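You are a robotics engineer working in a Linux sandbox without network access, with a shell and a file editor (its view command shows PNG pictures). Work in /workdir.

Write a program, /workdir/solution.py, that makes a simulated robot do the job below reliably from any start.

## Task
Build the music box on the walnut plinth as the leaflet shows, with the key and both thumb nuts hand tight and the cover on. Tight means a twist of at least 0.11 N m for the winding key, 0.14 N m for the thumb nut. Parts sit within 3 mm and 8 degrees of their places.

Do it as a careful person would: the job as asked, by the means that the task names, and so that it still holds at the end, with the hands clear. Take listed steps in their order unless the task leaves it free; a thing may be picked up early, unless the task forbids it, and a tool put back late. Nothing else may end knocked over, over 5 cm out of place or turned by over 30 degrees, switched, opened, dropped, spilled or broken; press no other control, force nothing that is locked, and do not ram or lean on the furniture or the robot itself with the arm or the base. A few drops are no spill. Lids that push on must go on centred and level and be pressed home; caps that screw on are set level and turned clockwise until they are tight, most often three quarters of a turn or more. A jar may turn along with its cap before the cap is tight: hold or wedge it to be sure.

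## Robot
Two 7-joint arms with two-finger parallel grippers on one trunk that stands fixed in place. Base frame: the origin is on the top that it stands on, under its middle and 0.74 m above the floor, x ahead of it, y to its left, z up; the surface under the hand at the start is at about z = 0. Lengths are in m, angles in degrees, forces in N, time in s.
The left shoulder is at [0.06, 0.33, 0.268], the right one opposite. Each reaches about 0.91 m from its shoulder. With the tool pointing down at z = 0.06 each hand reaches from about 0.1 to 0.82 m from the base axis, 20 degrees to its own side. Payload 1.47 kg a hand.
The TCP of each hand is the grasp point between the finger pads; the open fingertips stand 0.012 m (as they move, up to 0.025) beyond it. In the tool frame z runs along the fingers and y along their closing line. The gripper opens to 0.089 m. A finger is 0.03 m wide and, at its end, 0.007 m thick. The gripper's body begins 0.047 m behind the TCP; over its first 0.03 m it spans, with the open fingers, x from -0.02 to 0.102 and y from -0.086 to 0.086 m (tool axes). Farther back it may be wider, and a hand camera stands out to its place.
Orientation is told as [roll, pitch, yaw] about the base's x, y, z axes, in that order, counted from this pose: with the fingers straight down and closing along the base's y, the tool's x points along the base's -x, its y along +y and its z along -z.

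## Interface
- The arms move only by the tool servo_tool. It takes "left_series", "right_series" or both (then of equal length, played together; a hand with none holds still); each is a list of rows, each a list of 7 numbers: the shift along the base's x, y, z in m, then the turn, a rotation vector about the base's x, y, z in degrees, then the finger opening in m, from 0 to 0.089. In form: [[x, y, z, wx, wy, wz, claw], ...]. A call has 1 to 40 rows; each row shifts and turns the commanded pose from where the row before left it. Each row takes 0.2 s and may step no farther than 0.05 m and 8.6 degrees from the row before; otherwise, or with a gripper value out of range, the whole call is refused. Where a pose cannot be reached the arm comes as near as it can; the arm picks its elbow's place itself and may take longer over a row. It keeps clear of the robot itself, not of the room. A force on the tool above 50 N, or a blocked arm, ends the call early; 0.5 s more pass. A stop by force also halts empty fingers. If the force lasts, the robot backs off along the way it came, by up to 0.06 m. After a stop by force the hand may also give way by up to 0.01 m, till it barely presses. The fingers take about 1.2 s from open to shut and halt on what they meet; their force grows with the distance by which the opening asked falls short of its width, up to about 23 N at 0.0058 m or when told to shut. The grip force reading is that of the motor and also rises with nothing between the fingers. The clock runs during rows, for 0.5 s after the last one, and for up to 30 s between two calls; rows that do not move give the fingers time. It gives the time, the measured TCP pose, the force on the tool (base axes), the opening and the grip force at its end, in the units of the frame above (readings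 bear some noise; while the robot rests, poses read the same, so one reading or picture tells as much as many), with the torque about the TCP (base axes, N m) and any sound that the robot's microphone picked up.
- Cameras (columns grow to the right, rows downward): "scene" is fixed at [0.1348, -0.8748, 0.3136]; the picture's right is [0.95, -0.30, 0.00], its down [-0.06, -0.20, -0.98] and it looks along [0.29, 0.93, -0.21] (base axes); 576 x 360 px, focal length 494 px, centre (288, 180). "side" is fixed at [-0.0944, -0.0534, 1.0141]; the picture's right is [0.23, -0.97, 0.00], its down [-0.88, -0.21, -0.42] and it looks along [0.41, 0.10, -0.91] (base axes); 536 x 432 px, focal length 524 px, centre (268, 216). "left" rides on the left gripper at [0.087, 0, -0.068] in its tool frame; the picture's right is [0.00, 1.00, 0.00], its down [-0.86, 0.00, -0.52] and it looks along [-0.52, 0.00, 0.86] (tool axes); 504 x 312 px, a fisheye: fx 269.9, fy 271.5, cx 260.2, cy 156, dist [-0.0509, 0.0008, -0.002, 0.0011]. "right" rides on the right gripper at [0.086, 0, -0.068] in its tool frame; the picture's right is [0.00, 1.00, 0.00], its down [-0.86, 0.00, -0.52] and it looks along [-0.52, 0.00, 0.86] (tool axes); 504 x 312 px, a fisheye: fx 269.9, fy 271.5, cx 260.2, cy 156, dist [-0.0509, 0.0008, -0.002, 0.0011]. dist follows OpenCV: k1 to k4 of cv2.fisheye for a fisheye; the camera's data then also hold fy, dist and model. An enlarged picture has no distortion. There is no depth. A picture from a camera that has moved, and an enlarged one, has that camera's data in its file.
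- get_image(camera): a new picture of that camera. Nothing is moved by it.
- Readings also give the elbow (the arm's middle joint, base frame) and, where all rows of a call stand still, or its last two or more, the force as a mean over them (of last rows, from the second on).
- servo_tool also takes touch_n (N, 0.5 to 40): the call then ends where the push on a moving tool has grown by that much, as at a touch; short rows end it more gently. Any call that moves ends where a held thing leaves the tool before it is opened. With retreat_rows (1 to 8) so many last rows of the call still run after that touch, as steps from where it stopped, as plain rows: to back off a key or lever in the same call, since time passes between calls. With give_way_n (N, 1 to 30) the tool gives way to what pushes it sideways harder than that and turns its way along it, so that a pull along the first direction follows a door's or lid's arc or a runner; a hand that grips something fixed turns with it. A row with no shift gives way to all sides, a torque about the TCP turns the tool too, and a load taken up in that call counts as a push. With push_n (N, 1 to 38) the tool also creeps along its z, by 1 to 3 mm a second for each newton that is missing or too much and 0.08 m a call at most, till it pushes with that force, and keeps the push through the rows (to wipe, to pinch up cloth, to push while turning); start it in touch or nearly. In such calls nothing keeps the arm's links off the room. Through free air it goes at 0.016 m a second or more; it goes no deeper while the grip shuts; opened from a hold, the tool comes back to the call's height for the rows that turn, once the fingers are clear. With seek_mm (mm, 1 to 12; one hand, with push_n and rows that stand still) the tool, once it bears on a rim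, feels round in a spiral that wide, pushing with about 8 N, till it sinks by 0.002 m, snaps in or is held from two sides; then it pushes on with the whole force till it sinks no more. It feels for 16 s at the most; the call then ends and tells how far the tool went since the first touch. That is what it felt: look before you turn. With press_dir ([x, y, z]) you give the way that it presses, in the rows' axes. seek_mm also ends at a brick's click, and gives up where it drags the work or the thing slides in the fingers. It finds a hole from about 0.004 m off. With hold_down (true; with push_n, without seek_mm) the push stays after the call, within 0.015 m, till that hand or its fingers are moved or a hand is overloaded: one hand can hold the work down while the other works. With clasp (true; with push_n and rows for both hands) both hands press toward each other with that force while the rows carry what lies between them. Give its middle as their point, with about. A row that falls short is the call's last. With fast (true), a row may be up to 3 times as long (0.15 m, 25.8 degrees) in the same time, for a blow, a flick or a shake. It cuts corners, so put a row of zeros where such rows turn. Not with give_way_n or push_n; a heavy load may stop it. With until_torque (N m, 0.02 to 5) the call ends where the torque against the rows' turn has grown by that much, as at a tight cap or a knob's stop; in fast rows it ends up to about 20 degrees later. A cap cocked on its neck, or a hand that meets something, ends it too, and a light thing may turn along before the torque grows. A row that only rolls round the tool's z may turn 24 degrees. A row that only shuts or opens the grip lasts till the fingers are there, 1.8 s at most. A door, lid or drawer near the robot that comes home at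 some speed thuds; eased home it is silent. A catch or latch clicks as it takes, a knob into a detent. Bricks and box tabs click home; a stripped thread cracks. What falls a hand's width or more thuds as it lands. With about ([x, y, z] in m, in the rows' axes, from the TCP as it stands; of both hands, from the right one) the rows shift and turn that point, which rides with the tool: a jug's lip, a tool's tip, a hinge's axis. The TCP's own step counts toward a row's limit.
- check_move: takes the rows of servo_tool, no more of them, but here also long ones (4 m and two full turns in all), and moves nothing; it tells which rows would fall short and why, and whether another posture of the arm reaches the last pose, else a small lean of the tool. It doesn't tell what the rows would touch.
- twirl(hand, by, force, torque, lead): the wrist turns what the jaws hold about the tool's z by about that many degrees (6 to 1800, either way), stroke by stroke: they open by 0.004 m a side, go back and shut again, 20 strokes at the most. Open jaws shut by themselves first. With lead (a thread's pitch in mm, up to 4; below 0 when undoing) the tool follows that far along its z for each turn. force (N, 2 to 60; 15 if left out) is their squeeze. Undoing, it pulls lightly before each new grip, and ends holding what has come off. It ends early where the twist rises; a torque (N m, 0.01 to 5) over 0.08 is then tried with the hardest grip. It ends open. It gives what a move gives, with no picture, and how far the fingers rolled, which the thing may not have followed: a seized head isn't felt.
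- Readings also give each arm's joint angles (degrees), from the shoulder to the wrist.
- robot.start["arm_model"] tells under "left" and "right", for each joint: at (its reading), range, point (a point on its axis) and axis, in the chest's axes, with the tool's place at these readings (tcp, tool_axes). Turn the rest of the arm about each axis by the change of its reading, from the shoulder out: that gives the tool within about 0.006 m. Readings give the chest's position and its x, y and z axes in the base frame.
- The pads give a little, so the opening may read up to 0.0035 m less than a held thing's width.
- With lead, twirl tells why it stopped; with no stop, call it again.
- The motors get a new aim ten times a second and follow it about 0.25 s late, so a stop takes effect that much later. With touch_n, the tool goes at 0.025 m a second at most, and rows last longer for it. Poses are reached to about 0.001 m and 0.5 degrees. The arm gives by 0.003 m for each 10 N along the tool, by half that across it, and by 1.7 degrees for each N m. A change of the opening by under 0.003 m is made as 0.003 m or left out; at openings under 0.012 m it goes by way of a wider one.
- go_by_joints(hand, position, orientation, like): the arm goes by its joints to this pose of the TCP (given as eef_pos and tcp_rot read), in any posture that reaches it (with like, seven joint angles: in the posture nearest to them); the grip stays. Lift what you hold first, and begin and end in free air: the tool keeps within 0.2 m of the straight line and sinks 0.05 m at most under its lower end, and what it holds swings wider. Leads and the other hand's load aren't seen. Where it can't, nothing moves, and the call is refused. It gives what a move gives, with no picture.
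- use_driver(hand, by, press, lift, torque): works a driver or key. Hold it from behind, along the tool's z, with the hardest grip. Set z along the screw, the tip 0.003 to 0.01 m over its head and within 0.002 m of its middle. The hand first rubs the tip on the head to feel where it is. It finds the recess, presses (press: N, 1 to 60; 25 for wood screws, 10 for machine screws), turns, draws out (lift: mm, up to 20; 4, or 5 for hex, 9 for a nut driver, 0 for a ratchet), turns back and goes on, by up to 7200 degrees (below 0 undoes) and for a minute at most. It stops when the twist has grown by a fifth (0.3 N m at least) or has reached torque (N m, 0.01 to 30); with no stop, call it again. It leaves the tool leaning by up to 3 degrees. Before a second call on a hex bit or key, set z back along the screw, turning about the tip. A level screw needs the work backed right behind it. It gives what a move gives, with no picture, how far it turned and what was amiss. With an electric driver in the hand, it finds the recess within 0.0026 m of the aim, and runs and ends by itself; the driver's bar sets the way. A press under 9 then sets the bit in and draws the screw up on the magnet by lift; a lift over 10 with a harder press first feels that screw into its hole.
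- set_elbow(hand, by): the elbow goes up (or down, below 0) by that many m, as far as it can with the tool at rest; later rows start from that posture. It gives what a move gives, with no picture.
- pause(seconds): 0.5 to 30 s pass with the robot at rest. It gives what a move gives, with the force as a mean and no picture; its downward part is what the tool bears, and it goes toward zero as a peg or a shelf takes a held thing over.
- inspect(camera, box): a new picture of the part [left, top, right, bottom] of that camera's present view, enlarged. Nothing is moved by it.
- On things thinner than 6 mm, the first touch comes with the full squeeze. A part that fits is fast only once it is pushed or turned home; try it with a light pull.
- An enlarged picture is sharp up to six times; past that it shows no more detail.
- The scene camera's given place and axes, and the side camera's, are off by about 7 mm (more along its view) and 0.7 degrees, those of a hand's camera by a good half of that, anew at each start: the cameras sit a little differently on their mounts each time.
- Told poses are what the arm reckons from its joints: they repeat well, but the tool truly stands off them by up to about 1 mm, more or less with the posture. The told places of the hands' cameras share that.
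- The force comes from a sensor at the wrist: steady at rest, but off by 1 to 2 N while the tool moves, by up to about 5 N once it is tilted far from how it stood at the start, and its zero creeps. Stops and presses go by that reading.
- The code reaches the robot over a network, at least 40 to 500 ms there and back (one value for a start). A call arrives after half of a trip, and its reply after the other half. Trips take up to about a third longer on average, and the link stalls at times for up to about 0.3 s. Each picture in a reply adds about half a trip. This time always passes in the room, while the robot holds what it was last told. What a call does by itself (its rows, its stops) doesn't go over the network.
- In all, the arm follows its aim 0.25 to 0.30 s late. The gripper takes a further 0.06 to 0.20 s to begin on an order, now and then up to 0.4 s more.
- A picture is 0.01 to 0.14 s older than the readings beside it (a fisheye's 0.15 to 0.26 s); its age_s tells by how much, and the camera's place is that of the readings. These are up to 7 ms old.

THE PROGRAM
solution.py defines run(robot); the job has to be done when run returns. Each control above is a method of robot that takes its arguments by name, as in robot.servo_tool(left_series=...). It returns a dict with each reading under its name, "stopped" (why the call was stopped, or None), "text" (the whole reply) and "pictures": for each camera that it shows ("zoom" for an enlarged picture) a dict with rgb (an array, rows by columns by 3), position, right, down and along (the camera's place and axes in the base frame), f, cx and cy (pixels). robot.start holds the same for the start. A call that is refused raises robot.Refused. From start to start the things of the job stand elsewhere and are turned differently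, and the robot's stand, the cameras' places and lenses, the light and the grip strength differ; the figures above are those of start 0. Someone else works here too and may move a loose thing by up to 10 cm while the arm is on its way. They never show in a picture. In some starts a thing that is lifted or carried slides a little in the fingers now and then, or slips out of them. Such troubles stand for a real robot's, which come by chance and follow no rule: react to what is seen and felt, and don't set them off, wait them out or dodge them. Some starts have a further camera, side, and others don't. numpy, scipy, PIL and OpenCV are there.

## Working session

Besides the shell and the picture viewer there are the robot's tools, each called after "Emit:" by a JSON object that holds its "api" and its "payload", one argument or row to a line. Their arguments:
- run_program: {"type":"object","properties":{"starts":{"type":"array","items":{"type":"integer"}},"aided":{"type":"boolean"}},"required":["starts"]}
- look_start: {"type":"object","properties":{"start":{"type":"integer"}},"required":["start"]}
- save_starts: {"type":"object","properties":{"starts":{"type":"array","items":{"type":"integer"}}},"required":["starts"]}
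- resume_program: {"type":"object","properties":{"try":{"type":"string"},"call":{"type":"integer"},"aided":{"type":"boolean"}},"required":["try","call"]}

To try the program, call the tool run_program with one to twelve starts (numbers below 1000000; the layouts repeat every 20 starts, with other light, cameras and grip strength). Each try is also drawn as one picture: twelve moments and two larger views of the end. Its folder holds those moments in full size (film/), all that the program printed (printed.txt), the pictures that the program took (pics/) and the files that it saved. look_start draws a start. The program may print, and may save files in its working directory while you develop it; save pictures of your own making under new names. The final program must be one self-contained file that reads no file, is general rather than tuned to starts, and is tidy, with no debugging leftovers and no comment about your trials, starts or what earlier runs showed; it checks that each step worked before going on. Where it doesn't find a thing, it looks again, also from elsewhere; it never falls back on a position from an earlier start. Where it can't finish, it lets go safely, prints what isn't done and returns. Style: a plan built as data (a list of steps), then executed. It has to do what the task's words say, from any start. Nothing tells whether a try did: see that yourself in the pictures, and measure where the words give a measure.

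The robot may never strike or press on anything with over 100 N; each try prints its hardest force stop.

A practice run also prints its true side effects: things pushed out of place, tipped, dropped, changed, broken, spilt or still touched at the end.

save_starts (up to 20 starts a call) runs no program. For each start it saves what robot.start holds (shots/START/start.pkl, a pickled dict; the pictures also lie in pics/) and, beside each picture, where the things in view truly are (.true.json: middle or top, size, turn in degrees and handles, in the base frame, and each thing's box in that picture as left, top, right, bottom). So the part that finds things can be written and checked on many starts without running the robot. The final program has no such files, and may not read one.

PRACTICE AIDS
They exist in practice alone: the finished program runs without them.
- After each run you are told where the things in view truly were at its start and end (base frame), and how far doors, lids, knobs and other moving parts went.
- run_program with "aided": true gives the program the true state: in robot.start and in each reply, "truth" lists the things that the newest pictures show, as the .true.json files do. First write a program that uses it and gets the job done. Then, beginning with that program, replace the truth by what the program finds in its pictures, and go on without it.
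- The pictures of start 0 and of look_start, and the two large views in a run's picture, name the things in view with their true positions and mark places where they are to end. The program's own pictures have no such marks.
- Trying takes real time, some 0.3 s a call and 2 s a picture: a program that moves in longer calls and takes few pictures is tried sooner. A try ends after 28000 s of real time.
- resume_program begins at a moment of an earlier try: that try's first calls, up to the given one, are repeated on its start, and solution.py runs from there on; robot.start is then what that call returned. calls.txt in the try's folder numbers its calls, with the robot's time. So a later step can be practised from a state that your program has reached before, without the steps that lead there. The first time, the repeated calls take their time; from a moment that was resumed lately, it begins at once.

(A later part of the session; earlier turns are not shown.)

```bash
cd /workdir && cat src/j_moves.py
```

```text
# ---------------------------------------------------------------------------
# Picking, placing and turning
# ---------------------------------------------------------------------------

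class Moved(Trouble):
    """The work is not where it was."""


def lower(hand, target, touch=4.0, pace=1.0 * MM):
    """Goes slowly to a pose; tells whether it touched something on the way."""
    return bool(hand.glide(target, pace, touch_n=touch))


def back_off(hand, back, distance=0.05):
    hand.glide(shift(back * distance) @ hand.pose, 5 * MM, touch_n=12)


def close_on(hand, thing, grasp, back, prior):
    """Comes up to a part against the direction 'back', correcting by what the camera sees, and shuts the fingers."""
    try:
        for distance in (0.025, 0.004):
            near = shift(back * distance) @ thing.pose @ grasp.tool
            touched = lower(hand, near, 6, 5 * MM)
            if touched or np.linalg.norm(near[:3, 3] - hand.pose[:3, 3]) > 4 * MM:
                for failed in hand.bench.hands if touched else [hand]:
                    failed.failures.append(thing.pose @ grasp.tool)
                raise Trouble(f'the fingers do not get to the {thing.name}')
            if not track(hand, thing, thing.shape.radius + 0.008, prior):
                raise Trouble(f'the {thing.name} is not where it was')
        target = thing.pose @ grasp.tool
        hand.settle(shift(back * 0.004) @ target)
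        if not lower(hand, target):
            hand.settle(target)
        hand.open_to(0)
        if not -4.5 * MM < hand.width - grasp.width < 2.5 * MM:
            raise Trouble(f'the fingers did not close on the {thing.name}')
    except Trouble:
        hand.open_to(grasp.opening)
        back_off(hand, back)
        raise


def take_hold(hand, thing, grasp):
    hand.held, hand.hold, hand.gripped = thing, grasp.squeezed(inverse(hand.pose) @ thing.pose), hand.width


def grip(hold, thing):
    """Comes down on a standing part and shuts the fingers on it."""
    hand, thing.pose = hold.hand, hold.at
    hand.other.park()
    hand.travel(hold.tool, 0.04)
    hand.open_to(hold.grasp.opening)
    close_on(hand, thing, hold.grasp, Z, stiffness((0.6, 0.6, 0.3), 0.6))


def pick(hold, thing):
    hand = hold.hand
    grip(hold, thing)
    thing.origin = thing.pose
    take_hold(hand, thing, hold.grasp)
    if lower(hand, shift(Z * 0.02) @ hand.pose, 12, 4 * MM):
        let_go(hand)
        raise Trouble(f'the {thing.name} is stuck')
    look_at_load(hand)


def hand_over(giver, taker):
    thing = giver.hand.held
    giver.hand.go(giver.at @ inverse(giver.hand.hold))
    look_at_load(giver.hand)
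    thing.pose = giver.hand.pose @ giver.hand.hold
    taker.hand.open_to(taker.grasp.opening)
    taker.hand.go(thing.pose @ taker.grasp.tool @ shift(Z * -0.09))
    close_on(taker.hand, thing, taker.grasp, -taker.tool[:3, 2], stiffness(1, 0.6))
    giver.hand.held = None
    take_hold(taker.hand, thing, taker.grasp)
    giver.hand.open_to(giver.grasp.opening)
    giver.hand.glide(giver.hand.pose @ shift(Z * -0.09), 0.01)
    giver.hand.park()
    look_at_load(taker.hand)


def let_go(hand):
    hand.release()
    hand.open_to(hand.width + 0.011)
    back_off(hand, Z)


def aim(hand, goals):
    """The best of the goals for the load as it now sits in the fingers."""
    grasp = Grasp(inverse(hand.hold), hand.width + MM, hand.width + 0.011, None)
    hold = best_hold(hand, hand.held, grasp, goals)[1]
    if hold is None:
        raise Trouble(f'the {hand.held.name} cannot be put there as it is held')
    return hold.at


def put_aside(hand):
    """Sets the load down on a bare stretch of the table."""
    hand.other.park()
    goal = aim(hand, spare_poses(hand, hand.held, hand.held.kind.rests))
    hand.travel(goal @ inverse(hand.hold), 0.02)
    lower(hand, shift(Z * 0.004) @ goal @ inverse(hand.hold), 4, 4 * MM)
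    lower(hand, shift(Z * -0.003) @ goal @ inverse(hand.hold), 2.5, 0.5 * MM)
    let_go(hand)


def height_over(hand, host, seat):
    return (hand.pose @ hand.hold)[2, 3] - (host.pose @ seat)[2, 3]


def line_up(hand, host, seat, rise):
    """Looks at the load and at its host, brings the load straight above its seat and lowers it to that height."""
    look_at_load(hand)
    if not track(hand, host, 0.09, stiffness((1, 1, 0.2), (0.1, 0.1, 1))):
        raise Moved(f'the {host.name} is not where it was')
    target, middle = host.pose @ seat @ inverse(hand.hold), hand.hold[:3, 3]
    for height in (max(rise, height_over(hand, host, seat)), rise):
        hand.expect_free(hand.glide(shift(Z * height) @ target, 4 * MM, middle, touch_n=6))
    hand.settle(shift(Z * rise) @ target, middle)


def put(hand, host, seat, entry, stop):
    """Lowers the held part from where it first meets the others (entry) to where it stops, both above its seat."""
    line_up(hand, host, seat, entry + 0.005)
    for _ in range(3):
        line_up(hand, host, seat, entry + 0.002)
        for touch in (4, 4, 6, 9):
            lower(hand, shift(Z * (stop - 0.003 - height_over(hand, host, seat))) @ hand.pose, touch, 0.6 * MM)
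            if height_over(hand, host, seat) < stop + 2 * MM:
                return
            force = hand.reading('force') * (1, 1, 0)
            hand.glide(shift(np.round(force / max(1.0, np.abs(force).max())) * MM) @ hand.pose)
        if lower(hand, shift(Z * (entry + 0.005 - height_over(hand, host, seat))) @ hand.pose, 14, 2 * MM):
            return
    raise Trouble(f'the {hand.held.name} does not go home')


def twirl(hand, twist):
    """Runs a knurled nut down its thread until it resists with this twist (N m)."""
    for _ in range(6):
        stopped = hand.move('twirl', hand=hand.name, by=1440, force=15, torque=twist, lead=1.0)
        if 'rose to the torque' in (stopped or ''):
            return True
    return False


def wind(hand, twist):
    """Turns a winged key clockwise, half a turn at a stroke, until it resists with this twist (N m)."""
    for _ in range(20):
        height, unloaded = hand.pose[2, 3], hand.reading('wrist_torque')[2]
        if hand.roll(np.clip(100 - hand.wound, 30, 190), push_n=3, until_torque=0.12):
            for _ in range(8):
                hand.roll(6)
                hand.pause()
                if abs(hand.reading('wrist_torque')[2] - unloaded) > twist:
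                    return True
        again = upright(hand.pose, hand.pose[:3, 3])
        again[2, 3] = height - 0.4 * MM
        hand.open_to(0.045)
        hand.glide(again)
        hand.roll(-180, 20)
        hand.open_to(0)
    return False
```

```bash
cd /workdir && cat src/k_plan.py && cat dev/x16.py dev/x15.py
```

```text
# ---------------------------------------------------------------------------
# The steps. An attempt at one ends with its check, and raises Trouble if that fails.
# ---------------------------------------------------------------------------

@dataclass
class Calibrate:
    hand: int

    def __str__(self):
        return f'calibrating the {("left", "right")[self.hand]} camera'

    def attempt(self, bench):
        hand = bench.hands[self.hand]
        if not calibrate(hand):
            hand.other.park()
            view_by(hand, np.array([bench.random.uniform(0.2, 0.35), 0.15 * hand.side, 0]), 0.2, 0.4, (0, 20), [])
            if not calibrate(hand):
                raise Trouble('the fingers are not seen')


class Survey:
    def __str__(self):
        return 'finding the plinth and the parts'

    def attempt(self, bench):
        survey(bench)
        if not bench.plinth.known:
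            raise Trouble('the plinth is not found')


@dataclass
class Tune:
    hand: int

    def __str__(self):
        return f'tuning the {("left", "right")[self.hand]} camera'

    def attempt(self, bench):
        hand = bench.hands[self.hand]
        parts = [t.middle for t in bench.things.values() if t.known and t.kind.grips and t.kind is not COVER]
        spot = min(parts + [bench.plinth.middle], key=lambda p: np.linalg.norm(p - (0.3, 0.18 * hand.side, 0)))
        if not tune(hand, spot):
            survey(bench)
            raise Trouble('its views do not agree')


class Measure:
    def __str__(self):
        return 'measuring the plinth'

    def attempt(self, bench):
        locate(bench, bench.plinth)


@dataclass
class Mount:
    """Sets a part on its seat on the host. From the seat up (mm): entry is where it first meets
    the others, stop is where it comes to rest if it is not turned. It is pressed home with press (N)."""
    part: str
    host: str
    at: tuple
    entry: float
    stop: float = 0
    press: float = 8

    def __str__(self):
        return f'mounting the {self.part}'

    def goals(self, bench):
        kind = bench.things[self.part].kind
        seat = bench.things[self.host].pose @ shift(np.multiply(self.at, MM))
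        return [seat @ twin for twin in (turns(Z, ROUND) if self.stop else kind.twins)]

    def nearest_goal(self, bench):
        return min(self.goals(bench), key=lambda goal: np.linalg.norm(turn_between(goal, bench.things[self.part].pose)))

    def fits(self, bench, highest):
        """Whether the part was last seen on its seat, at most so many mm above it."""
        thing, goal = bench.things[self.part], self.nearest_goal(bench)
        x, y, z = offset(goal, thing.pose, thing.shape.middle)[:3] / MM
        spins = self.stop or thing.kind.folds == ROUND
        askew = (angle(goal[:3, :3] @ thing.kind.axis, thing.pose[:3, :3] @ thing.kind.axis) if spins
                 else np.linalg.norm(turn_between(goal, thing.pose)))
        return np.hypot(x, y) < 3.2 and -2.5 < z < highest + 1.8 and askew < 6

    def is_seated(self, bench, highest):
        """Looks for the part, and at the plinth too where that may have moved."""
        thing = bench.things[self.part]
        if thing.mounted and not (thing.known and study(bench, thing)):
            locate(bench, bench.plinth)
            thing.mounted = False
        if not thing.mounted:
            locate(bench, thing)
        if not self.fits(bench, highest) and np.linalg.norm(thing.middle - bench.plinth.middle) < 0.11:
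            thing.mounted = False
            locate(bench, bench.plinth)
            locate(bench, thing)
        thing.mounted = self.fits(bench, highest)
        if thing.mounted and not self.stop:
            thing.pose = self.nearest_goal(bench)
        return thing.mounted

    def fetch(self, bench):
        """Takes the part; tells the hand that holds it in the end."""
        thing = bench.things[self.part]
        holds = plan_fetch(bench, thing, self.goals(bench))
        if holds is None:
            pick(plan_shift(bench, thing)[0], thing)
            raise Trouble(f'the {thing.name} has to be taken from another place')
        pick(holds[0], thing)
        if holds[-1].hand is not holds[0].hand:
            hand_over(*holds[1:3])
        return holds[-1].hand

    def deliver(self, hand):
        bench, host = hand.bench, hand.bench.things[self.host]
        for _ in range(3):
            goal = aim(hand, self.goals(bench))
            hand.other.park()
            hand.travel(goal @ inverse(hand.hold), self.entry * MM + 0.02)
            try:
                return put(hand, host, inverse(host.pose) @ goal, self.entry * MM, self.stop * MM)
            except Moved:
                hand.park()
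                locate(bench, bench.plinth)
        raise Trouble(f'the {host.name} is not seen past the {self.part}')

    def attempt(self, bench):
        thing = bench.things[self.part]
        look_round(bench, thing)
        if not self.is_seated(bench, self.stop):
            hand = self.fetch(bench)
            self.deliver(hand)
            if self.press:
                lower(hand, shift(Z * -(2 + 0.5 * self.press) * MM) @ hand.pose, self.press - 4, 0.5 * MM)
            let_go(hand)
            if not self.is_seated(bench, self.stop):
                raise Trouble(f'the {thing.name} does not sit on its seat')

    def ensure(self, bench):
        if not self.is_seated(bench, self.stop):
            self.attempt(bench)


@dataclass
class Recheck:
    """Makes sure that a part that nothing holds down is still on its seat."""
    mount: Mount

    def __str__(self):
        return f'checking the {self.mount.part}'

    def attempt(self, bench):
        self.mount.ensure(bench)


@dataclass
class Tighten:
    """Turns a mounted part down its thread, by the given means, until it resists with a twist (N m)."""
    mount: Mount
    means: callable
    twist: float

    def __str__(self):
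        return f'tightening the {self.mount.part}'

    def attempt(self, bench):
        thing = bench.things[self.mount.part]
        self.mount.ensure(bench)
        thing.pose = upright(thing.pose, thing.middle)
        hold = plan_upright(bench, thing)
        grip(hold, thing)
        try:
            tight = self.means(hold.hand, self.twist)
        finally:
            thing.pose = hold.hand.pose @ inverse(hold.grasp.tool)
            hold.hand.open_to(hold.grasp.opening)
            back_off(hold.hand, Z)
        if not (tight and self.mount.is_seated(bench, 0)):
            raise Trouble(f'the {thing.name} is not tight on its seat')


def make_plan():
    """The leaflet's steps in their order."""
    key = Mount('winding key', 'bedplate', (*ARBOR, 22), entry=8, stop=3, press=0)
    cylinder = Mount('cylinder', 'bedplate', (11, 12, 21.5), entry=11.5)
    governor = Mount('governor', 'bedplate', (66, 8, 6), entry=8)
    first_nut = Mount('first thumb nut', 'plinth', (*STUDS[0], 44.8), entry=15.2, stop=7, press=0)
    second_nut = Mount('second thumb nut', 'plinth', (*STUDS[1], 44.8), entry=15.2, stop=7, press=0)
    return [
        Calibrate(0),
        Calibrate(1),
        Survey(),
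        Tune(0),
        Tune(1),
        Measure(),
        Mount('bedplate', 'plinth', (0, 0, 24), entry=36),
        Mount('spring barrel', 'bedplate', (*ARBOR, 6), entry=24),
        key,
        Tighten(key, wind, 0.2),
        cylinder,
        governor,
        Mount('comb', 'plinth', (11, -21, 34.8), entry=25.2),
        first_nut,
        Tighten(first_nut, twirl, 0.25),
        second_nut,
        Tighten(second_nut, twirl, 0.25),
        Recheck(cylinder),
        Recheck(governor),
        Mount('cover', 'plinth', (0, 0, 18), entry=6, press=18),
    ]


# ---------------------------------------------------------------------------
# Carrying out the plan
# ---------------------------------------------------------------------------

ATTEMPTS = 7


def empty_hands(bench):
    """Sets down whatever is held: on a bare place or, failing that, on whatever lies below."""
    for hand in bench.hands:
        with contextlib.suppress(Trouble):
            if hand.held:
                put_aside(hand)
        with contextlib.suppress(Trouble):
            if hand.held:
                lower(hand, shift(Z * -hand.pose[2, 3]) @ hand.pose, 4, 3 * MM)
                let_go(hand)


def carry_out(step, bench):
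    for _ in range(ATTEMPTS):
        try:
            step.attempt(bench)
            return True
        except (Trouble, ValueError, cv2.error) as trouble:
            print(f'While {step}: {trouble}.')
            empty_hands(bench)
    return False


def run(robot):
    bench = Bench(robot)
    undone = list(itertools.dropwhile(lambda step: carry_out(step, bench), make_plan()))
    for hand in bench.hands:
        with contextlib.suppress(Trouble):
            hand.park()
    print('Not done: ' + ', '.join(map(str, undone)) + '.' if undone else 'The music box is built.')
__name__='x'; exec(open('/workdir/dev/x15.py').read())
for call in (572,608,620,644):
    b=bench_at('032_start216',call+3 if call in(572,644) else call) if 0 else bench_at('032_start216',call); t=b.things['governor']; print(call,show(t.pose))
    for h in b.hands:
        opts=sorted([(c,g,s) for s in present_poses(t) for c,g in grasps(t.kind,t.kind.grips,(s,))],key=lambda o:o[0]); t0=time.time()
        best=cheapest([(c,(g,s)) for c,g,s in opts],lambda o:gripper_cost(h,t,o[1],o[0]),4)
        print(h.name,len(opts),'%.0fs'%(time.time()-t0),[(round(c,1),show(s@g.tool)) for c,(g,s) in best])
    t0=time.time()
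    try: H=plan_shift(b,t); print([(x.hand.name,show(x.tool)) for x in H],time.time()-t0)
    except Trouble as e: print(e,time.time()-t0)
exec(open('/workdir/dev/ds.py').read())
def bench_at(pat,call):
    R=Run(pat); b=R.bench(call)
    for t in b.things.values(): t.pose=pose(Rotation.from_matrix(t.pose[:3,:3]).as_matrix(),t.pose[:3,3])
    return b
def mount(name): return [s for s in make_plan() if isinstance(s,Mount) and s.part==name][0]
if __name__=='__main__':
    b=bench_at('032_start216',461); t=b.things['cylinder']; goals=mount('cylinder').goals(b); h=b.hands[1]
    opts=sorted([(c,g,s) for s in present_poses(t) for c,g in grasps(t.kind,t.kind.grips,(s,goals[0]))],key=lambda o:o[0]); print(len(opts))
    res=[]
    for c,g,s in opts[::7]:
        T=s@g.tool
        rooms=[min(gap(gripper_shape(round(g.width/MM)+o),shift(Z*r)@T,sh,Q,0.004) for sh,Q in b.standing(t) for r in (0.001,0.012)) for o in (10,5,0)]
        if max(rooms)>0: res.append((round(c,1),round(g.width/MM),np.round(apply(inverse(s),T[:3,3])/MM).tolist(),round(angle(T[:3,2],-Z)),np.round(np.array(rooms)/MM,1).tolist()))
    for r in res[:14]: print(r)
    for r in sorted(res,key=lambda r:r[0]-3*min(r[4][1],2.5))[:6]: print('best',r)
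```

```bash
cd /workdir && cat src/a_base.py src/c_parts.py
```

```text
import contextlib
import functools
import itertools
from dataclasses import dataclass

import cv2
import numpy as np
from scipy import linalg, ndimage
from scipy.spatial.transform import Rotation

MM = 0.001
X, Y, Z = np.eye(3)


class Trouble(Exception):
    """A step did not work out."""


class NoWay(Trouble):
    """An arm cannot get where it should; it has not touched anything."""


# ---------------------------------------------------------------------------
# Poses: 4 x 4 matrices, lengths in m, angles in degrees
# ---------------------------------------------------------------------------

def pose(rotation=None, position=(0, 0, 0)):
    T = np.eye(4)
    if rotation is not None:
        T[:3, :3] = rotation
    T[:3, 3] = position
    return T


def shift(v):
    return pose(None, v)


def turn(rotvec, about=(0, 0, 0)):
    R = Rotation.from_rotvec(np.asarray(rotvec, float), degrees=True).as_matrix()
    return pose(R, about - R @ about)


def inverse(T):
    return np.linalg.inv(T)


def apply(T, points):
    return np.asarray(points) @ T[:3, :3].T + T[:3, 3]


def unit(v):
    return v / np.maximum(np.linalg.norm(v, axis=-1, keepdims=True), 1e-12)


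def turn_between(A, B):
    """Rotation vector, in the base's axes, that takes the axes of A to those of B."""
    return Rotation.from_matrix(B[:3, :3] @ A[:3, :3].T).as_rotvec(degrees=True)


def angle(u, v):
    return float(np.degrees(np.arccos(np.clip(unit(u) @ unit(v), -1, 1))))


def align(u, v, about=(0, 0, 0)):
    """The smallest turn that takes direction u to direction v."""
    axis = np.cross(u, v)
    if np.linalg.norm(axis) < 1e-9:
        axis = np.cross(u, (0.6, 0.8, 0.1))
    return turn(unit(axis) * angle(u, v), about)


def upright(T, about):
    """A pose turned about a point until its z axis points straight up or down."""
    return align(T[:3, 2], Z * np.sign(T[2, 2]), about) @ T


DOWN = pose(np.diag([-1.0, 1.0, -1.0]))


# ---------------------------------------------------------------------------
# The parts of the music box and what stands round them (mm)
# ---------------------------------------------------------------------------

STUDS = ((-14, -21), (36, -21))
ARBOR = (-54, 8)
ALONG_X, ALONG_Y = (2, 0, 1), (0, 2, 1)


def peg(radius, zs, at):
    return lathe([(radius, zs[0]), (radius, zs[1] - 1), (radius - 1, zs[1])], 'steel', at)


def fork(x, y, foot, slot, stuff):
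    prongs = [[(y + s * u, slot + v) for u, v in ((3, 0), (8, 0), (8, 10), (5.6, 10), (3, 6))] for s in (1, -1)]
    return [block((x - 2, x + 2), (y - 8, y + 8), (foot, slot), stuff)] + [
        prism(prong, (x - 2, x + 2), stuff, ALONG_X) for prong in prongs]


def rectangle(x, y, z):
    return [(x, y, z), (-x, y, z), (-x, -y, z), (x, -y, z)]


def plinth_shape():
    platform = Solid([rectangle(81, 41, 18), rectangle(81, 41, 22), rectangle(79, 39, 24)], 'walnut')
    return Shape([pillow(95, 55, (3, 18), 3, 'walnut'), platform] + [peg(3, (24, 60), at) for at in STUDS], spacing=1.5)


def bedplate_shape():
    solids = [block((-75, 75), (-29, 29), (0, 6), 'brass'), block((-23.9, 45.9), (-27.9, -14.1), (6, 10.8), 'brass'),
              peg(3, (6, 30), ARBOR), peg(2, (6, 14), (66, 1)), peg(2, (6, 14), (66, 15))]
    solids += fork(-30, 12, 6, 19, 'brass') + fork(52, 12, 6, 19, 'brass')
    return Shape(solids, [hole(3.4, 10.8, at) for at in STUDS] + [hole(3.4, 0, at, -1) for at in STUDS], 1.2)


def barrel_shape():
    return Shape([lathe([(17, 0), (17, 3)], 'brass'), lathe([(16.55, 3), (16.55, 16)], 'steel')],
                 [hole(4.15, 16), hole(4.15, 0, facing=-1)], 0.7)


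def key_shape():
    wing = np.array([(0, 10.05), (5.3, 10.05), (15, 12.7), (16.6, 14.6), (16.6, 19.6), (15.6, 21.7), (13.2, 22.7), (0, 19.6)])
    return Shape([lathe([(6, 0), (6, 10)], 'brass')] + [
        prism(wing * (s, 1), (-2.4, 2.4), 'brass', ALONG_Y, True) for s in (1, -1)], [hole(3.9, 0, facing=-1)], 0.5)


def cylinder_shape():
    pieces = [([(10.8, -32), (10.8, 34.6)], 'brass'), ([(12.3, -35), (12.3, -32)], 'steel'),
              ([(4, -38), (4, 38)], 'brass'), ([(2, -44), (2.5, -43.5), (2.5, 43.5), (2, 44)], 'steel')]
    return Shape([lathe(profile, stuff, axes=ALONG_X) for profile, stuff in pieces], spacing=0.8)


def governor_shape():
    return Shape([block((-6.9, 6.9), (-12.9, 12.9), zs, 'blue') for zs in ((0, 9.85), (10.15, 19.6))] + [
        lathe([(1.5, 19.6), (1.5, 34)], 'steel'), block((-1, 1), (-10.9, 10.9), (24, 32.6), 'brass')], spacing=0.7)


def comb_shape():
    return Shape([block((-34.82, 34.82), (-6.8, 6.8), (0, 10), 'steel'), block((-29.9, 32.9), (6.8, 20.7), (8.5, 10), 'steel')],
                 [hole(3.55, z, (x, 0), facing) for x in (-25, 25) for z, facing in ((10, 1), (0, -1))])


def nut_shape():
    return Shape([lathe([(6.5, 0), (6.5, 8)], 'brass'), lathe([(11.05, 8), (11.05, 18)], 'brass')],
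                 [hole(3.25, 18), hole(3.5, 0, facing=-1)], 0.5)


def cover_shape():
    shell = Solid([oblong(85, 45, 4, 0), oblong(85, 45, 4, 59), oblong(84.2, 44.2, 3.5, 61), oblong(82, 42, 2, 62)], 'clear', True)
    knob = [lathe([(4.8, 62), (4.8, 67)], 'brass'), lathe([(8.9, 67), (8.9, 75), (7, 77)], 'brass')]
    inner_rim = np.array(rectangle(82.5, 42.5, 0)) * MM, np.array([-Y, X, Y, -X])
    return Shape([shell] + knob, [inner_rim])


def movement_board_shape():
    rails = [block((x - 5, x + 5), (24, 72), (8, 17), 'board') for x in (-53, 53)]
    return Shape([block((-100, 100), (-95, 95), (0, 8), 'board'), lathe([(11, 8), (11, 12)], 'board', (66, -48))] + rails,
                 [hole(7, 12, (66, -48))], 2)


def cover_board_shape():
    solids = [block((-110, 110), (-115, 115), (0, 8), 'board'), block((26, 90), (-35, -21), (8, 16), 'board')]
    return Shape(solids + fork(-86, -22, 8, 21, 'board') + fork(-4, -22, 8, 21, 'board'), spacing=2)


def leaflet_shape():
    return Shape([prism([(-96, 4), (-92.3, 4), (56.2, 263.5), (53.3, 265)], (-210, 210), 'paper', ALONG_X)], spacing=4, grain=3)


def turns(axis, count):
    return [turn(axis * 360 * k / count) for k in range(count)]


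def lying(rotvec, height):
    return shift(Z * height * MM) @ turn(rotvec)


@dataclass(eq=False)
class Grip:
    """The fingers close along 'across' on the point 'at', which lies aside of the pads' middle by one of 'asides'.
    Their tips reach 'depth' past it (all in mm). A poor grip has a cost."""
    at: tuple
    across: np.ndarray
    width: float
    depth: float
    cost: float = 0
    asides: tuple = (0, 4, -4, 8, -8, 11, -11)


@dataclass(eq=False)
class Kind:
    """A shape, how it is gripped, the turns that leave it the same, the ways it can lie on a flat,
    and the least score at which it counts as seen, which is lower where its edges are faint."""
    shape: Shape
    grips: list = ()
    axis: np.ndarray = None
    folds: int = 1
    rests: tuple = (np.eye(4),)
    plain: float = 0.28

    @property
    def twins(self):
        return turns(Z if self.axis is None else self.axis, self.folds)

    @property
    def floors(self):
        """The heights (mm) that it may lie at; what is not to be gripped stands flat on the table."""
        return (0, 8, 15, 24, 31) if self.grips else (0,)

    @property
    def lookalikes(self):
        """The turns that leave its outline much the same."""
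        rotvecs = np.outer((90, 180, 270), Z) if not self.grips else 180 * np.eye(3) if len(self.rests) > 1 else [180 * Z]
        return [np.eye(4)] + [turn(rotvec, self.shape.middle) for rotvec in rotvecs]


ROUND = 24
UPRIGHT = np.eye(4)
LEAFLET = Kind(leaflet_shape())
PLINTH = Kind(plinth_shape(), plain=0.2)
BEDPLATE = Kind(bedplate_shape(), [Grip((2 + x, 0, 3), Y, 58, 2.3, abs(x) / 4) for x in (0, 26, -26, 48, -48)])
BARREL = Kind(barrel_shape(), [Grip((0, 0, 10), Y, 33, 6)], Z, ROUND, (UPRIGHT, lying(X * 180, 16), lying(Y * 90, 17)))
KEY = Kind(key_shape(), [Grip((0, 0, 17), Y, 5, 5), Grip((0, 0, 15), X, 34, 4), Grip((0, 0, 5), X, 12, 5)],
           Z, 2, (UPRIGHT, lying(X * 105, 8.4)))
CYLINDER = Kind(cylinder_shape(), [Grip((0, 0, 0), Y, 22, 8), Grip((-15, 0, 0), Y, 22, 8, 3, (0, 8, -8)),
                                   Grip((18, 0, 0), Y, 22, 8, 3, (0, 8, -8)), Grip((0, 0, 8), X, 70, 3.2, 7, (0,))],
                X, ROUND, (lying(Y * 0, 11), lying(Y * 12, 19), lying(Y * -12, 19)))
GOVERNOR = Kind(governor_shape(), [Grip((0, 0, 13), Y, 26, 7), Grip((0, 0, 13), X, 14, 7, 2), Grip((0, 0, 17), Y, 26, 6, 2, (0,)),
                                   Grip((0, 0, 0), Y, 26, 7, 2, (8, -8)), Grip((0, 0, 0), X, 14, 7, 2, (8, -8))],
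                Z, 2, (UPRIGHT, lying(Y * 90, 7), lying(X * 90, 13)))
COMB = Kind(comb_shape(), [Grip((0, 0, 5.5), X, 70, 4.5), Grip((0, 0, 10), X, 70, 4, 5, (0,)),
                           Grip((0, 0, 0), X, 70, 4, 2, (0, 11.3, -11.3))],
            rests=(UPRIGHT, lying(X * 180, 10), lying(X * 90, 6.8)))
NUT = Kind(nut_shape(), [Grip((0, 0, 14), Y, 22, 4.5), Grip((0, 0, 2), Y, 13, 4.5, 2, (0, 10.3, -10.3))],
           Z, ROUND, (UPRIGHT, lying(X * 180, 18), lying(Y * 90, 11)))
COVER = Kind(cover_shape(), [Grip((0, 0, 72), across, 18, 7.5) for across in (Y, X)], Z, 2, plain=0.23)

# Everything on the table, in the order in which it is searched for: large things first.
KINDS = {'leaflet': LEAFLET, 'plinth': PLINTH, 'bedplate': BEDPLATE, 'cover': COVER, 'comb': COMB,
         'cylinder': CYLINDER, 'spring barrel': BARREL, 'first thumb nut': NUT, 'second thumb nut': NUT, 'winding key': KEY,
         'governor': GOVERNOR, 'cover board': Kind(cover_board_shape()), 'movement board': Kind(movement_board_shape())}

ARM_FOOT = Shape([lathe([(62, 0), (62, 10)], 'robot'), lathe([(48, 10), (45, 150)], 'robot')], spacing=3)
ROBOT_FEET = [(ARM_FOOT, shift((0.06, 0.33, 0))), (ARM_FOOT, shift((0.06, -0.33, 0))),
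              (Shape([lathe([(50, 0), (50, 45)], 'robot')], spacing=3), np.eye(4))]


def fingertip(opening):
    """How far the fingertips stand beyond the TCP at this opening (both in mm)."""
    return np.interp(opening, (0, 14, 22, 33, 45, 58, 70, 89), (24.4, 25, 25, 24.6, 23.7, 21.4, 18.9, 12))


@functools.lru_cache(None)
def gripper_shape(opening):
    """The gripper in the tool frame at an opening in whole mm. Its camera does not hide things from itself."""
    pad, tip = opening / 2, fingertip(opening)
    out, back = (np.interp(opening, (0, 20, 58, 89), v) for v in ((50, 58, 74, 86), (-46, -48, -56, -66)))
    solids = [Solid([rectangle(20, 48, -47), rectangle(37, 50, -140), rectangle(40, 40, -190)], 'robot'),
              block((-56, -30), (-18, 18), (-115, -75), 'robot'),
              prism([(96, -62), (109, -85), (85, -101), (35, -130), (35, -118), (71, -76)], (-14, 14), 'clear', ALONG_Y)]
    for s in (1, -1):
        link = [(pad, tip - 40), (pad + 17, tip - 42), (out, back), (out, back - 12), (45, -92), (0.75 * pad, -50)]
        solids += [block((-15.3, 15.3), (s * pad, s * (pad + 7)), (tip - 40, tip), 'robot'),
                   block((-14, 14), (s * (pad + 7), s * (pad + 13)), (tip - 42, tip - 15), 'robot'),
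                   prism(cv2.convexHull(np.float32(link))[:, 0] * (s, 1), (-16, 16), 'robot', ALONG_X)]
    return Shape(solids, spacing=2.5)


def open_fingers_shape():
    """The outline of the wide open fingers in the tool frame: pads, plates and ribs."""
    layers = ((14.4, -25.6, 10.9, 44.4, 47.5), (15, -28.6, 12.35, 47.5, 52.1), (7, -28.6, -1.9, 52.1, 59.1))
    shape = Shape([prism([(x, z + (back + tip) / 2) for x, z, _ in oblong(half, (tip - back) / 2, 2, 0)],
                         (s * inner, s * outer), 'robot', ALONG_Y) for half, back, tip, inner, outer in layers for s in (1, -1)],
                  spacing=0.7)
    shape.crease[:] = False
    return shape


OPEN_FINGERS = open_fingers_shape()
```

```bash
cd /workdir && cat src/f_arm.py src/g_hand.py
```

```text
# ---------------------------------------------------------------------------
# Arm kinematics
# ---------------------------------------------------------------------------

# Rows of balls round the links of the upright left arm: link, from, to (from the shoulder), radius.
LINK_BALLS = [
    (0, (0, 0, -0.2), (0, 0, 0), 0.055),
    (1, (0, -0.08, 0), (0, -0.08, 0.12), 0.048),
    (1, (0, -0.03, 0.13), (0, 0, 0.19), 0.048),
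    (2, (0.02, 0, 0.24), (0.0525, 0, 0.293), 0.052),
    (3, (0.0525, 0.085, 0.293), (-0.025, 0.085, 0.42), 0.046),
    (3, (-0.025, 0.03, 0.44), (-0.025, 0, 0.53), 0.046),
    (4, (-0.025, 0.05, 0.56), (-0.025, 0.06, 0.6355), 0.042),
    (5, (-0.025, 0, 0.6355), (-0.101, 0, 0.62), 0.046),
    (5, (-0.101, 0, 0.67), (-0.101, 0, 0.72), 0.044),
]
# Balls round the gripper, in the tool frame: middle and radius.
GRIPPER_BALLS = [
    ((0, 0.02, -0.085), 0.042), ((0, -0.02, -0.085), 0.042), ((0, 0, -0.125), 0.048),
    ((-0.042, 0, -0.1), 0.026), ((0.087, 0, -0.072), 0.021), ((0.062, 0, -0.105), 0.018),
    ((0, 0.066, -0.055), 0.022), ((0, -0.066, -0.055), 0.022),
    ((0, 0.054, -0.01), 0.024), ((0, -0.054, -0.01), 0.024), ((0, 0, 0.005), 0.022),
]


class Chain:
    """One arm's joints as screw axes of its upright posture; works on many postures at once."""

    def __init__(self, model, chest, side):
        self.limits = np.array(model['range'], float)
        self.axes = unit(np.array(model['axis'], float)) @ chest[:3, :3].T
        self.points = apply(chest, model['point'])
        tool = chest @ pose(Rotation.from_matrix(np.array(model['tool_axes']).T).as_matrix(), model['tcp'])
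        upright = self.links(-np.array([model['at']], float))[0]
        self.axes = np.einsum('kij,kj->ki', upright[:, :3, :3], self.axes)
        self.points = np.array([apply(T, p) for T, p in zip(upright, self.points)])
        self.tool = upright[6] @ tool
        self.shoulder = self.points[1]
        balls = [(link, self.shoulder + np.multiply(p, (1, side, 1)), r) for link, a, b, r in LINK_BALLS
                 for p in np.linspace(a, b, 1 + int(np.ceil(np.linalg.norm(np.subtract(a, b)) / 0.05)))]
        balls += [(6, apply(self.tool, p), r) for p, r in GRIPPER_BALLS]
        self.ball_link, self.ball_middle, self.ball_radius = (np.array(c) for c in zip(*balls))

    def links(self, Q):
        steps = np.tile(np.eye(4), (len(Q), 7, 1, 1))
        turns = (np.radians(Q)[..., None] * self.axes).reshape(-1, 3)
        steps[..., :3, :3] = Rotation.from_rotvec(turns).as_matrix().reshape(-1, 7, 3, 3)
        steps[..., :3, 3] = self.points - np.einsum('nkij,kj->nki', steps[..., :3, :3], self.points)
        for k in range(1, 7):
            steps[:, k] = steps[:, k - 1] @ steps[:, k]
        return steps

    def tools(self, Q):
        return self.links(Q)[:, 6] @ self.tool

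    def balls(self, Q):
        L = self.links(Q)[:, self.ball_link]
        return np.einsum('nbij,bj->nbi', L[..., :3, :3], self.ball_middle) + L[..., :3, 3]

    def solve(self, target, Q, swivel=None, rounds=40):
        """The postures in which the arm gets from Q to the target, or else those with the elbow's axis risen by swivel."""
        Q, stride = np.array(Q, float), 4 if swivel is None else 30
        for _ in range(rounds):
            L = self.links(Q)
            T = L[:, 6] @ self.tool
            axes = np.einsum('nkij,kj->nki', L[..., :3, :3], self.axes)
            points = np.einsum('nkij,kj->nki', L[..., :3, :3], self.points) + L[..., :3, 3]
            J, error = np.zeros((len(Q), 7, 7)), np.zeros((len(Q), 7))
            J[..., :3] = np.cross(axes, T[:, None, :3, 3] - points)
            J[..., 3:6] = 0.3 * axes
            error[:, :3] = target[..., :3, 3] - T[:, :3, 3]
            error[:, 3:6] = 0.3 * Rotation.from_matrix(target[..., :3, :3] @ T[:, :3, :3].swapaxes(1, 2)).as_rotvec()
            miss = np.linalg.norm(error, axis=1)
            if swivel is not None:
                J[:, :3, 6] = 0.1 * np.cross(axes[:, :3], axes[:, 3:4])[..., 2]
                error[:, 6] = 0.1 * (swivel - axes[:, 3, 2])
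            if np.abs(error).max() < 2e-5:
                break
            normal = J @ J.swapaxes(1, 2) + (2e-5 + 0.02 * miss ** 2)[:, None, None] * np.eye(7)
            step = np.degrees(np.linalg.solve(normal, J @ error[..., None])[..., 0])
            Q += step / np.maximum(1, np.abs(step).max(1, keepdims=True) / stride)
        Q[:, 6] = (Q[:, 6] + 180) % 360 - 180
        return Q, (miss < 5e-4) & (self.slack(Q).min(1) > 1)

    def slack(self, Q):
        return np.minimum(Q - self.limits[:, 0], self.limits[:, 1] - Q)

    def postures(self, target):
        """A spread of postures, elbow in to elbow out, that reach the target."""
        wrist = target[:3, 3] - 0.2 * target[:3, 2] - self.shoulder
        heading = np.degrees(np.arctan2(wrist[1], wrist[0])) * self.axes[0, 2]
        swivel, swing, bend = (c.ravel() for c in np.meshgrid(np.linspace(-0.6, 0.6, 13), (-45, 0, 45), (-25, 25)))
        Q = np.array([(heading + s, b, -s, 130, 0, 50, 0) for s, b in zip(swing, bend)])
        roll = Rotation.from_matrix(target[:3, :3] @ self.tools(Q)[:, :3, :3].swapaxes(1, 2)).as_rotvec(degrees=True)
        Q[:, 6] = -roll[:, 2] * self.axes[6, 2]
        Q, good = self.solve(target, Q, swivel)
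        repeated = np.triu(np.abs(Q[:, None] - Q).max(2) < 4, 1) & good[:, None]
        return Q[good & ~repeated.any(0)]


# ---------------------------------------------------------------------------
# The bench and the two hands
# ---------------------------------------------------------------------------

WIDE_OPEN = 0.089
OVERHEAD = 0.105    # nothing that lies about is this tall
CROSSING_HEIGHTS = (0.045, 0.075, OVERHEAD, 0.14, 0.19, 0.26)
MARGIN = 0.012

PARKED = np.array([85.0, 9, -80, 60, 0, 120, 0])    # high up, with the shoulder turned out of the other arm's way
WAYPOINTS = ((5, -33, 25, 149, 15, 62), (5, -35, 20, 124, 12, 89), (0, -10, 0, 80, 0, 90))    # the first six joints, in the open
SINGULAR = 6    # with the second joint nearer to 0, the first and third are in line and the arm shares their turn as it likes


class Thing:
    """A thing on the table: its last pose, whether that still holds, where it was taken from and where it was sought in vain."""

    def __init__(self, name, kind):
        self.name, self.kind, self.shape = name, kind, kind.shape
        self.pose = self.origin = shift(0.3 * X)
        self.known, self.mounted, self.misses = False, kind is PLINTH, []

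    @property
    def middle(self):
        return apply(self.pose, self.shape.middle)

    def likelihood(self, T):
        """Less than 1 where it was sought in vain, for a part on the table's far side, and for the leaflet facing away."""
        place = apply(T, self.shape.middle)
        usual = (0.6 - place[0]) / 0.1 if self.kind.grips else 2 * T[0, 1] if self.kind is LEAFLET else 1
        return np.clip(usual, 0.3, 1) * 0.6 ** sum(np.linalg.norm(place - miss) < 0.012 for miss in self.misses)


class Bench:
    """The robot, its latest readings and what is known of the things on the table."""

    def __init__(self, robot):
        self.robot, self.readings = robot, robot.start
        self.things = {name: Thing(name, kind) for name, kind in KINDS.items()}
        self.plinth = self.things['plinth']
        self.hands = [Hand(self, 'left', 1), Hand(self, 'right', -1)]
        left, right = ((hand.side * hand.chain.balls(hand.joints[None])[0, :, 1] + hand.chain.ball_radius).max() for hand in self.hands)
        self.sides = (-max(0.75, right + 0.015), max(0.5, left + 0.015))
        self.random = np.random.default_rng(0)

    def call(self, control, **arguments):
        try:
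            reply = getattr(self.robot, control)(**arguments)
        except self.robot.Refused as refusal:
            raise NoWay(f'{control} was refused: {refusal}') from refusal
        if 'left_eef_pos' in reply:
            self.readings = reply
        return reply

    def standing(self, *but):
        """Shape and pose of each thing whose place is known and that no hand holds."""
        but += tuple(hand.held for hand in self.hands)
        return ROBOT_FEET + [(t.shape, t.pose) for t in self.things.values() if t.known and t not in but]

    def group(self, thing):
        """The things that move when this one does."""
        if thing.mounted and thing.kind in (PLINTH, BEDPLATE):
            return [t for t in self.things.values() if t.mounted]
        return [thing]

    def place(self, thing, T):
        group = self.group(thing)
        if self.plinth in group:
            T = upright(T, apply(T, thing.shape.middle))
        moved = T @ inverse(thing.pose)
        for t in group:
            t.pose, t.known = moved @ t.pose, True

    def forget(self, thing):
        for t in self.group(thing):
            t.known = False

    def looks(self, thing):
        """What a thing looks like, the plinth with all that is on it, and the other things that may hide it."""
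        if thing is not self.plinth:
            return thing.kind, self.standing(thing)
        group = self.group(thing)
        return Kind(joined([(t.shape, inverse(thing.pose) @ t.pose) for t in group])), self.standing(*group)


class Hand:
    def __init__(self, bench, name, side):
        self.bench, self.name, self.side = bench, name, side
        start = bench.readings
        self.chain = Chain(start['arm_model'][name], pose(np.array(start['chest axes']).T, start['chest position']), side)
        self.lens = lens = start['pictures'][name]
        axes = Rotation.from_matrix(np.column_stack([lens[k] for k in ('right', 'down', 'along')])).as_matrix()
        self.camera, self.cast = inverse(self.pose) @ pose(axes, lens['position']), np.zeros(3)
        self.opening, self.held, self.hold, self.gripped, self.parked = WIDE_OPEN, None, None, 0.0, False
        self.failures, self.refusals = [], []    # poses that it did not get to, and moves that the arm refused

    def reading(self, what):
        return np.array(self.bench.readings[f'{self.name}_{what}'], float)

    @property
    def pose(self):
        axes = Rotation.from_euler('xyz', self.reading('tcp_rot'), degrees=True).as_matrix()
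        return pose(axes @ DOWN[:3, :3], self.reading('eef_pos'))

    @property
    def joints(self):
        return self.reading('joint angles')

    @property
    def wound(self):
        """The angle of the last joint, counted clockwise as seen from behind the tool."""
        return self.joints[6] * np.sign(self.chain.axes[6] @ self.chain.tool[:3, 2])

    @property
    def width(self):
        return float(self.reading('grip_width'))

    @property
    def shape(self):
        return gripper_shape(round(self.width / MM))

    @property
    def other(self):
        return next(hand for hand in self.bench.hands if hand is not self)

    def move(self, control, **arguments):
        """Calls a control, watching over the load; tells why it was stopped, if it was."""
        stopped, self.parked = self.bench.call(control, **arguments)['stopped'], False
        if self.held and ('left the tool' in (stopped or '') or self.width < 0.4 * self.gripped):
            thing = self.release()
            thing.pose[2, 3], thing.known = 0, False
            raise Trouble(f'the {thing.name} slipped out of the fingers')
        return stopped

    def release(self):
        """Notes that the load is no longer held."""
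        thing, self.held = self.held, None
        thing.pose = self.pose @ self.hold
        return thing

    # Moves by rows

    def play(self, rows, **options):
        """Plays rows of shift and turn; tells why they were stopped, if they were."""
        rows = [[*map(float, row), self.opening] for row in rows]
        for first in range(0, len(rows), 40):
            stopped = self.move('servo_tool', **{f'{self.name}_series': rows[first:first + 40]}, **options)
            if stopped:
                return stopped
        return None

    def glide(self, target, pace=0.02, point=(0, 0, 0), **options):
        """Takes a point of the tool straight to its target, by at most pace (m) a row. The arm aims in whole mm."""
        swing = turn_between(self.pose, target)
        swing *= np.linalg.norm(swing) > 0.5
        turned = turn(swing, self.pose[:3, 3]) @ self.pose
        move = np.round((apply(target, point) - apply(turned, point)) / MM * 0.999) * MM
        count = int(np.ceil(max(np.linalg.norm(move) / pace, np.linalg.norm(swing) / 5)))
        rest = [np.zeros(6)] if np.linalg.norm(move) > 3 * MM else []
        return self.play([np.concatenate([move, swing]) / count] * count + rest, **options) if count else None

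    def settle(self, target, point=(0, 0, 0)):
        """Corrects the pose as finely as the arm can."""
        for _ in range(2):
            if np.abs(offset(self.pose, target, point) / (MM, MM, MM, 0.012, 0.012, 0.012)).max() > 0.6:
                self.glide(target, point=point)

    def roll(self, degrees, step=15, **options):
        """Turns the downward tool clockwise as seen from above."""
        count = int(np.ceil(abs(degrees) / step))
        return self.play([(0, 0, 0, 0, 0, -degrees / count)] * count, **options) if count else None

    def open_to(self, opening):
        if opening != self.opening:
            self.opening = float(np.clip(opening, 0, WIDE_OPEN))
            self.play([np.zeros(6)])

    def pause(self, seconds=0.5):
        self.move('pause', seconds=seconds)

    # Moves by joints

    def room(self, Q, whole=True, alone=False):
        """For each posture, how far the arm stays from all else. The gripper counts only if whole. Alone, the other arm counts as parked."""
        chain, other, bench = self.chain, self.other.chain, self.bench
        balls, radius, link = chain.balls(Q), chain.ball_radius, chain.ball_link
        x, y, z = balls.transpose(2, 0, 1)
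        shunned = radius + 0.012 * (link == 0)
        own = np.linalg.norm(balls[:, :, None] - balls[:, None, link < 3], axis=-1) - shunned[link < 3]
        others = other.balls((PARKED if alone else self.other.joints)[None])
        others = np.linalg.norm(balls[:, :, None] - others, axis=-1) - shunned
        waived = np.outer(link == 6, other.ball_link == 6) * (not whole)
        far = [bench.sides[1] - y, y - bench.sides[0], np.hypot(x + 0.2 * z - 0.01, y) - 0.055,
               (others + waived).min(2), own.min(2) + (link < 5)]
        near = [z] + [shape.hull.distance(apply(inverse(T), balls.reshape(-1, 3))).reshape(z.shape) for shape, T in bench.standing()]
        return (np.minimum(np.min(far, 0), np.min(near, 0) + (link == 6) * (not whole)) - radius)[:, link > 0].min(1)

    def load_clears(self, Q):
        """Whether the load, if there is one, stays well off the table and the things on it in all these postures."""
        if not self.held:
            return True
        load, standing = self.held.shape, self.bench.standing()
        return all(apply(T, load.corners)[:, 2].min() > MARGIN
                   and all(gap(load, T, shape, P, MARGIN) >= MARGIN for shape, P in standing)
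                   for T in self.chain.tools(Q) @ self.hold)

    def postures(self, target, alone=False, rise=0.0):
        """The postures that reach a pose and leave room, also when risen so far, and their costs, the best first."""
        Q = self.chain.postures(target)
        if not len(Q):
            return Q, np.zeros(0)
        room, slack = self.room(Q, False, alone), self.chain.slack(Q)
        failures = sum(np.linalg.norm(offset(T, target, (0, 0, 0)) / (0.02, 0.02, 0.02, 0.3, 0.3, 0.3)) < 1 for T in self.failures)
        cost = ((np.maximum(0, 18 - slack) ** 2).sum(1) / 100 + (np.abs(Q[:, 2]) + np.abs(Q[:, 4])) / 120
                + np.maximum(0, 20 - Q[:, 5]).clip(0, 25) / 10 + 3 * failures + 0.3 * self.bench.random.random(len(Q)))
        if rise:
            above, reached = self.chain.solve(shift(Z * rise) @ target, Q)
            room = np.minimum(room, self.room(above, False, alone)) * reached
            cost += np.maximum(0, np.abs(above - Q).max(1) / (250 * rise) - 1)
        cost += 60 * np.maximum(0, 0.05 - room) + np.maximum(0, 2 * SINGULAR - np.abs(Q[:, 1])) / 10
        order = [k for k in np.argsort(cost) if room[k] > (4 + 3 * alone) * MM and slack[k].min() > 4 + alone]
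        return Q[order], cost[order]

    def lowest(self, T):
        """How high the lowest point of the gripper and its load is at a pose."""
        points = [self.shape.corners] + ([apply(self.hold, self.held.shape.corners)] if self.held else [])
        return apply(T, np.vstack(points))[:, 2].min()

    def raised(self, T, height):
        return shift(Z * max(0, height - self.lowest(T))) @ T

    def ways_up(self, T, Q, costs):
        """(cost, posture) that the arm can rise to from a pose in these postures. A load is best kept low."""
        ways = []
        for height in np.unique(np.maximum(self.lowest(T), CROSSING_HEIGHTS)):
            if not len(Q):
                break
            tightest = np.minimum(self.room(Q, False), 4 * MM) - 0.5 * MM
            Q, good = self.chain.solve(self.raised(T, height), Q)
            good &= self.room(Q, False) > tightest
            Q, costs, extra = Q[good], costs[good], 10 * abs(height - OVERHEAD * (not self.held))
            ways += [(cost + extra + 5 * (room < 3 * MM), q)
                     for cost, q, room in zip(costs, Q, self.room(Q)) if room > 3 * MM or height >= OVERHEAD]
        return ways

    def is_clear(self, first, last):
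        """Whether the arm has room all the way from one posture to another, and has not refused such a move."""
        if abs(last[1]) < SINGULAR or any(np.abs(refused - (first, last)).max() < 15 for refused in self.refusals):
            return False
        path = np.linspace(first, last, 4 + int(np.abs(last - first).max() / 3))
        room = self.room(path)
        return room[-1] > 3 * MM and room.min() > min(room[0] - MM, room[-1] - MM, MARGIN) and self.load_clears(path)

    def route(self, ends):
        """The posture to rise to and those to pass from there to one of the ends, directly or else by a waypoint."""
        pairs = sorted(itertools.product(self.ways_up(self.pose, self.joints[None], np.zeros(1)), ends),
                       key=lambda pair: pair[0][0] + pair[1][0] + np.abs(pair[0][1] - pair[1][1]).max() / 200)
        for (_, first), (_, last) in pairs[:40]:
            if self.is_clear(first, last):
                return [first, last]
        for waypoint, ((_, first), (_, last)) in itertools.product(WAYPOINTS, pairs[::1 + len(pairs) // 20]):
            middle = np.array([*waypoint, (first[6] + last[6]) / 2])
            if self.is_clear(first, middle) and self.is_clear(middle, last):
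                return [first, middle, last]
        return None

    def cross(self, ends):
        """Rises and crosses over by the joints to one of the ends, (cost, posture); tells whether it got there."""
        self.refusals = []
        for _ in range(3):
            if not self.ways_up(self.pose, self.joints[None], np.zeros(1)):
                self.work_free()
        for _ in range(9):
            postures = self.route(ends)
            if not postures:
                break
            rise = np.diff(self.chain.tools(np.array([self.joints, postures[0]]))[:, 2, 3]).item()
            if rise > 2 * MM:
                self.expect_free(self.glide(shift(Z * rise) @ self.pose))
            if all(self.is_clear(self.joints, posture) and self.jump(posture) for posture in postures[1:]):
                return True
        return False

    def work_free(self):
        """Moves a little up, and to the side that leaves the most room."""
        targets = np.array([shift(0.02 * np.array([x, y, 1])) @ self.pose for x in (-1, 0, 1) for y in (-1, 0, 1)])
        Q, reached = self.chain.solve(targets, np.tile(self.joints, (len(targets), 1)))
        self.glide(targets[np.argmax(reached + self.room(Q) + 3 * np.minimum(self.room(Q, False), 0.01))], 5 * MM, touch_n=10)

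    def ends_over(self, target, least=0.0):
        Q, costs = self.postures(target, rise=least)
        return self.ways_up(shift(Z * least) @ target, Q[:8], costs[:8])

    def travel(self, target, least=0.0):
        """Arrives at or straight above the target, at least so far above."""
        if not self.cross(self.ends_over(target, least)):
            self.failures.append(target)
            raise NoWay(f'the {self.name} arm finds no free way')

    def jump(self, posture):
        """Goes to a posture by the joints; tells whether the arm agreed to."""
        T = self.chain.tools(posture[None])[0]
        angles = Rotation.from_matrix(T[:3, :3] @ DOWN[:3, :3]).as_euler('xyz', degrees=True)
        try:
            self.expect_free(self.move('go_by_joints', hand=self.name, position=T[:3, 3].tolist(),
                                       orientation=angles.tolist(), like=posture.tolist()))
        except NoWay:
            self.refusals.append(np.array([self.joints, posture]))
            return False
        return True

    def expect_free(self, stopped):
        if stopped:
            raise Trouble(f'the {self.name} arm was stopped: {stopped}')

    def go(self, target):
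        self.travel(target)
        if np.linalg.norm(target[:3, 3] - self.pose[:3, 3]) > 2 * MM:
            self.expect_free(self.glide(target))

    def park(self):
        """Gets out of the other arm's way; a load is kept low."""
        for yaw in (-20, 40, -80) * (not self.parked):
            low = shift((0.36, 0.34 * self.side, 0.1)) @ turn(Z * yaw * self.side) @ DOWN
            self.parked = self.cross(self.ends_over(low) if self.held else [(0, PARKED)])
            if self.parked:
                return
            self.work_free()

    # Pictures

    def look(self, point, radius):
        """An enlarged picture of what lies within a radius of a point."""
        self.pause()
        lens, (rows, columns) = self.lens, self.lens['rgb'].shape[:2]
        sight = apply(inverse(self.pose @ self.camera), point)
        angles = np.arctan2((np.hypot(*sight[:2]), radius * 2 ** 0.5), (sight[2], np.linalg.norm(sight)))
        reach, corner = lens['f'] * angles * (1 + lens['dist'][0] * angles ** 2)
        half = np.clip(corner / 2 ** 0.5, columns / 12, rows / 2)
        middle = np.clip((lens['cx'], lens['cy']) + reach * unit(sight[:2]), half, (columns - half, rows - half))
        reply = self.bench.call('inspect', camera=self.name, box=[*map(float, middle - half), *map(float, middle + half)])
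        return View(reply['pictures']['zoom'], self.pose @ self.camera, self.cast, [(hand.shape, hand.pose) for hand in self.bench.hands])
```

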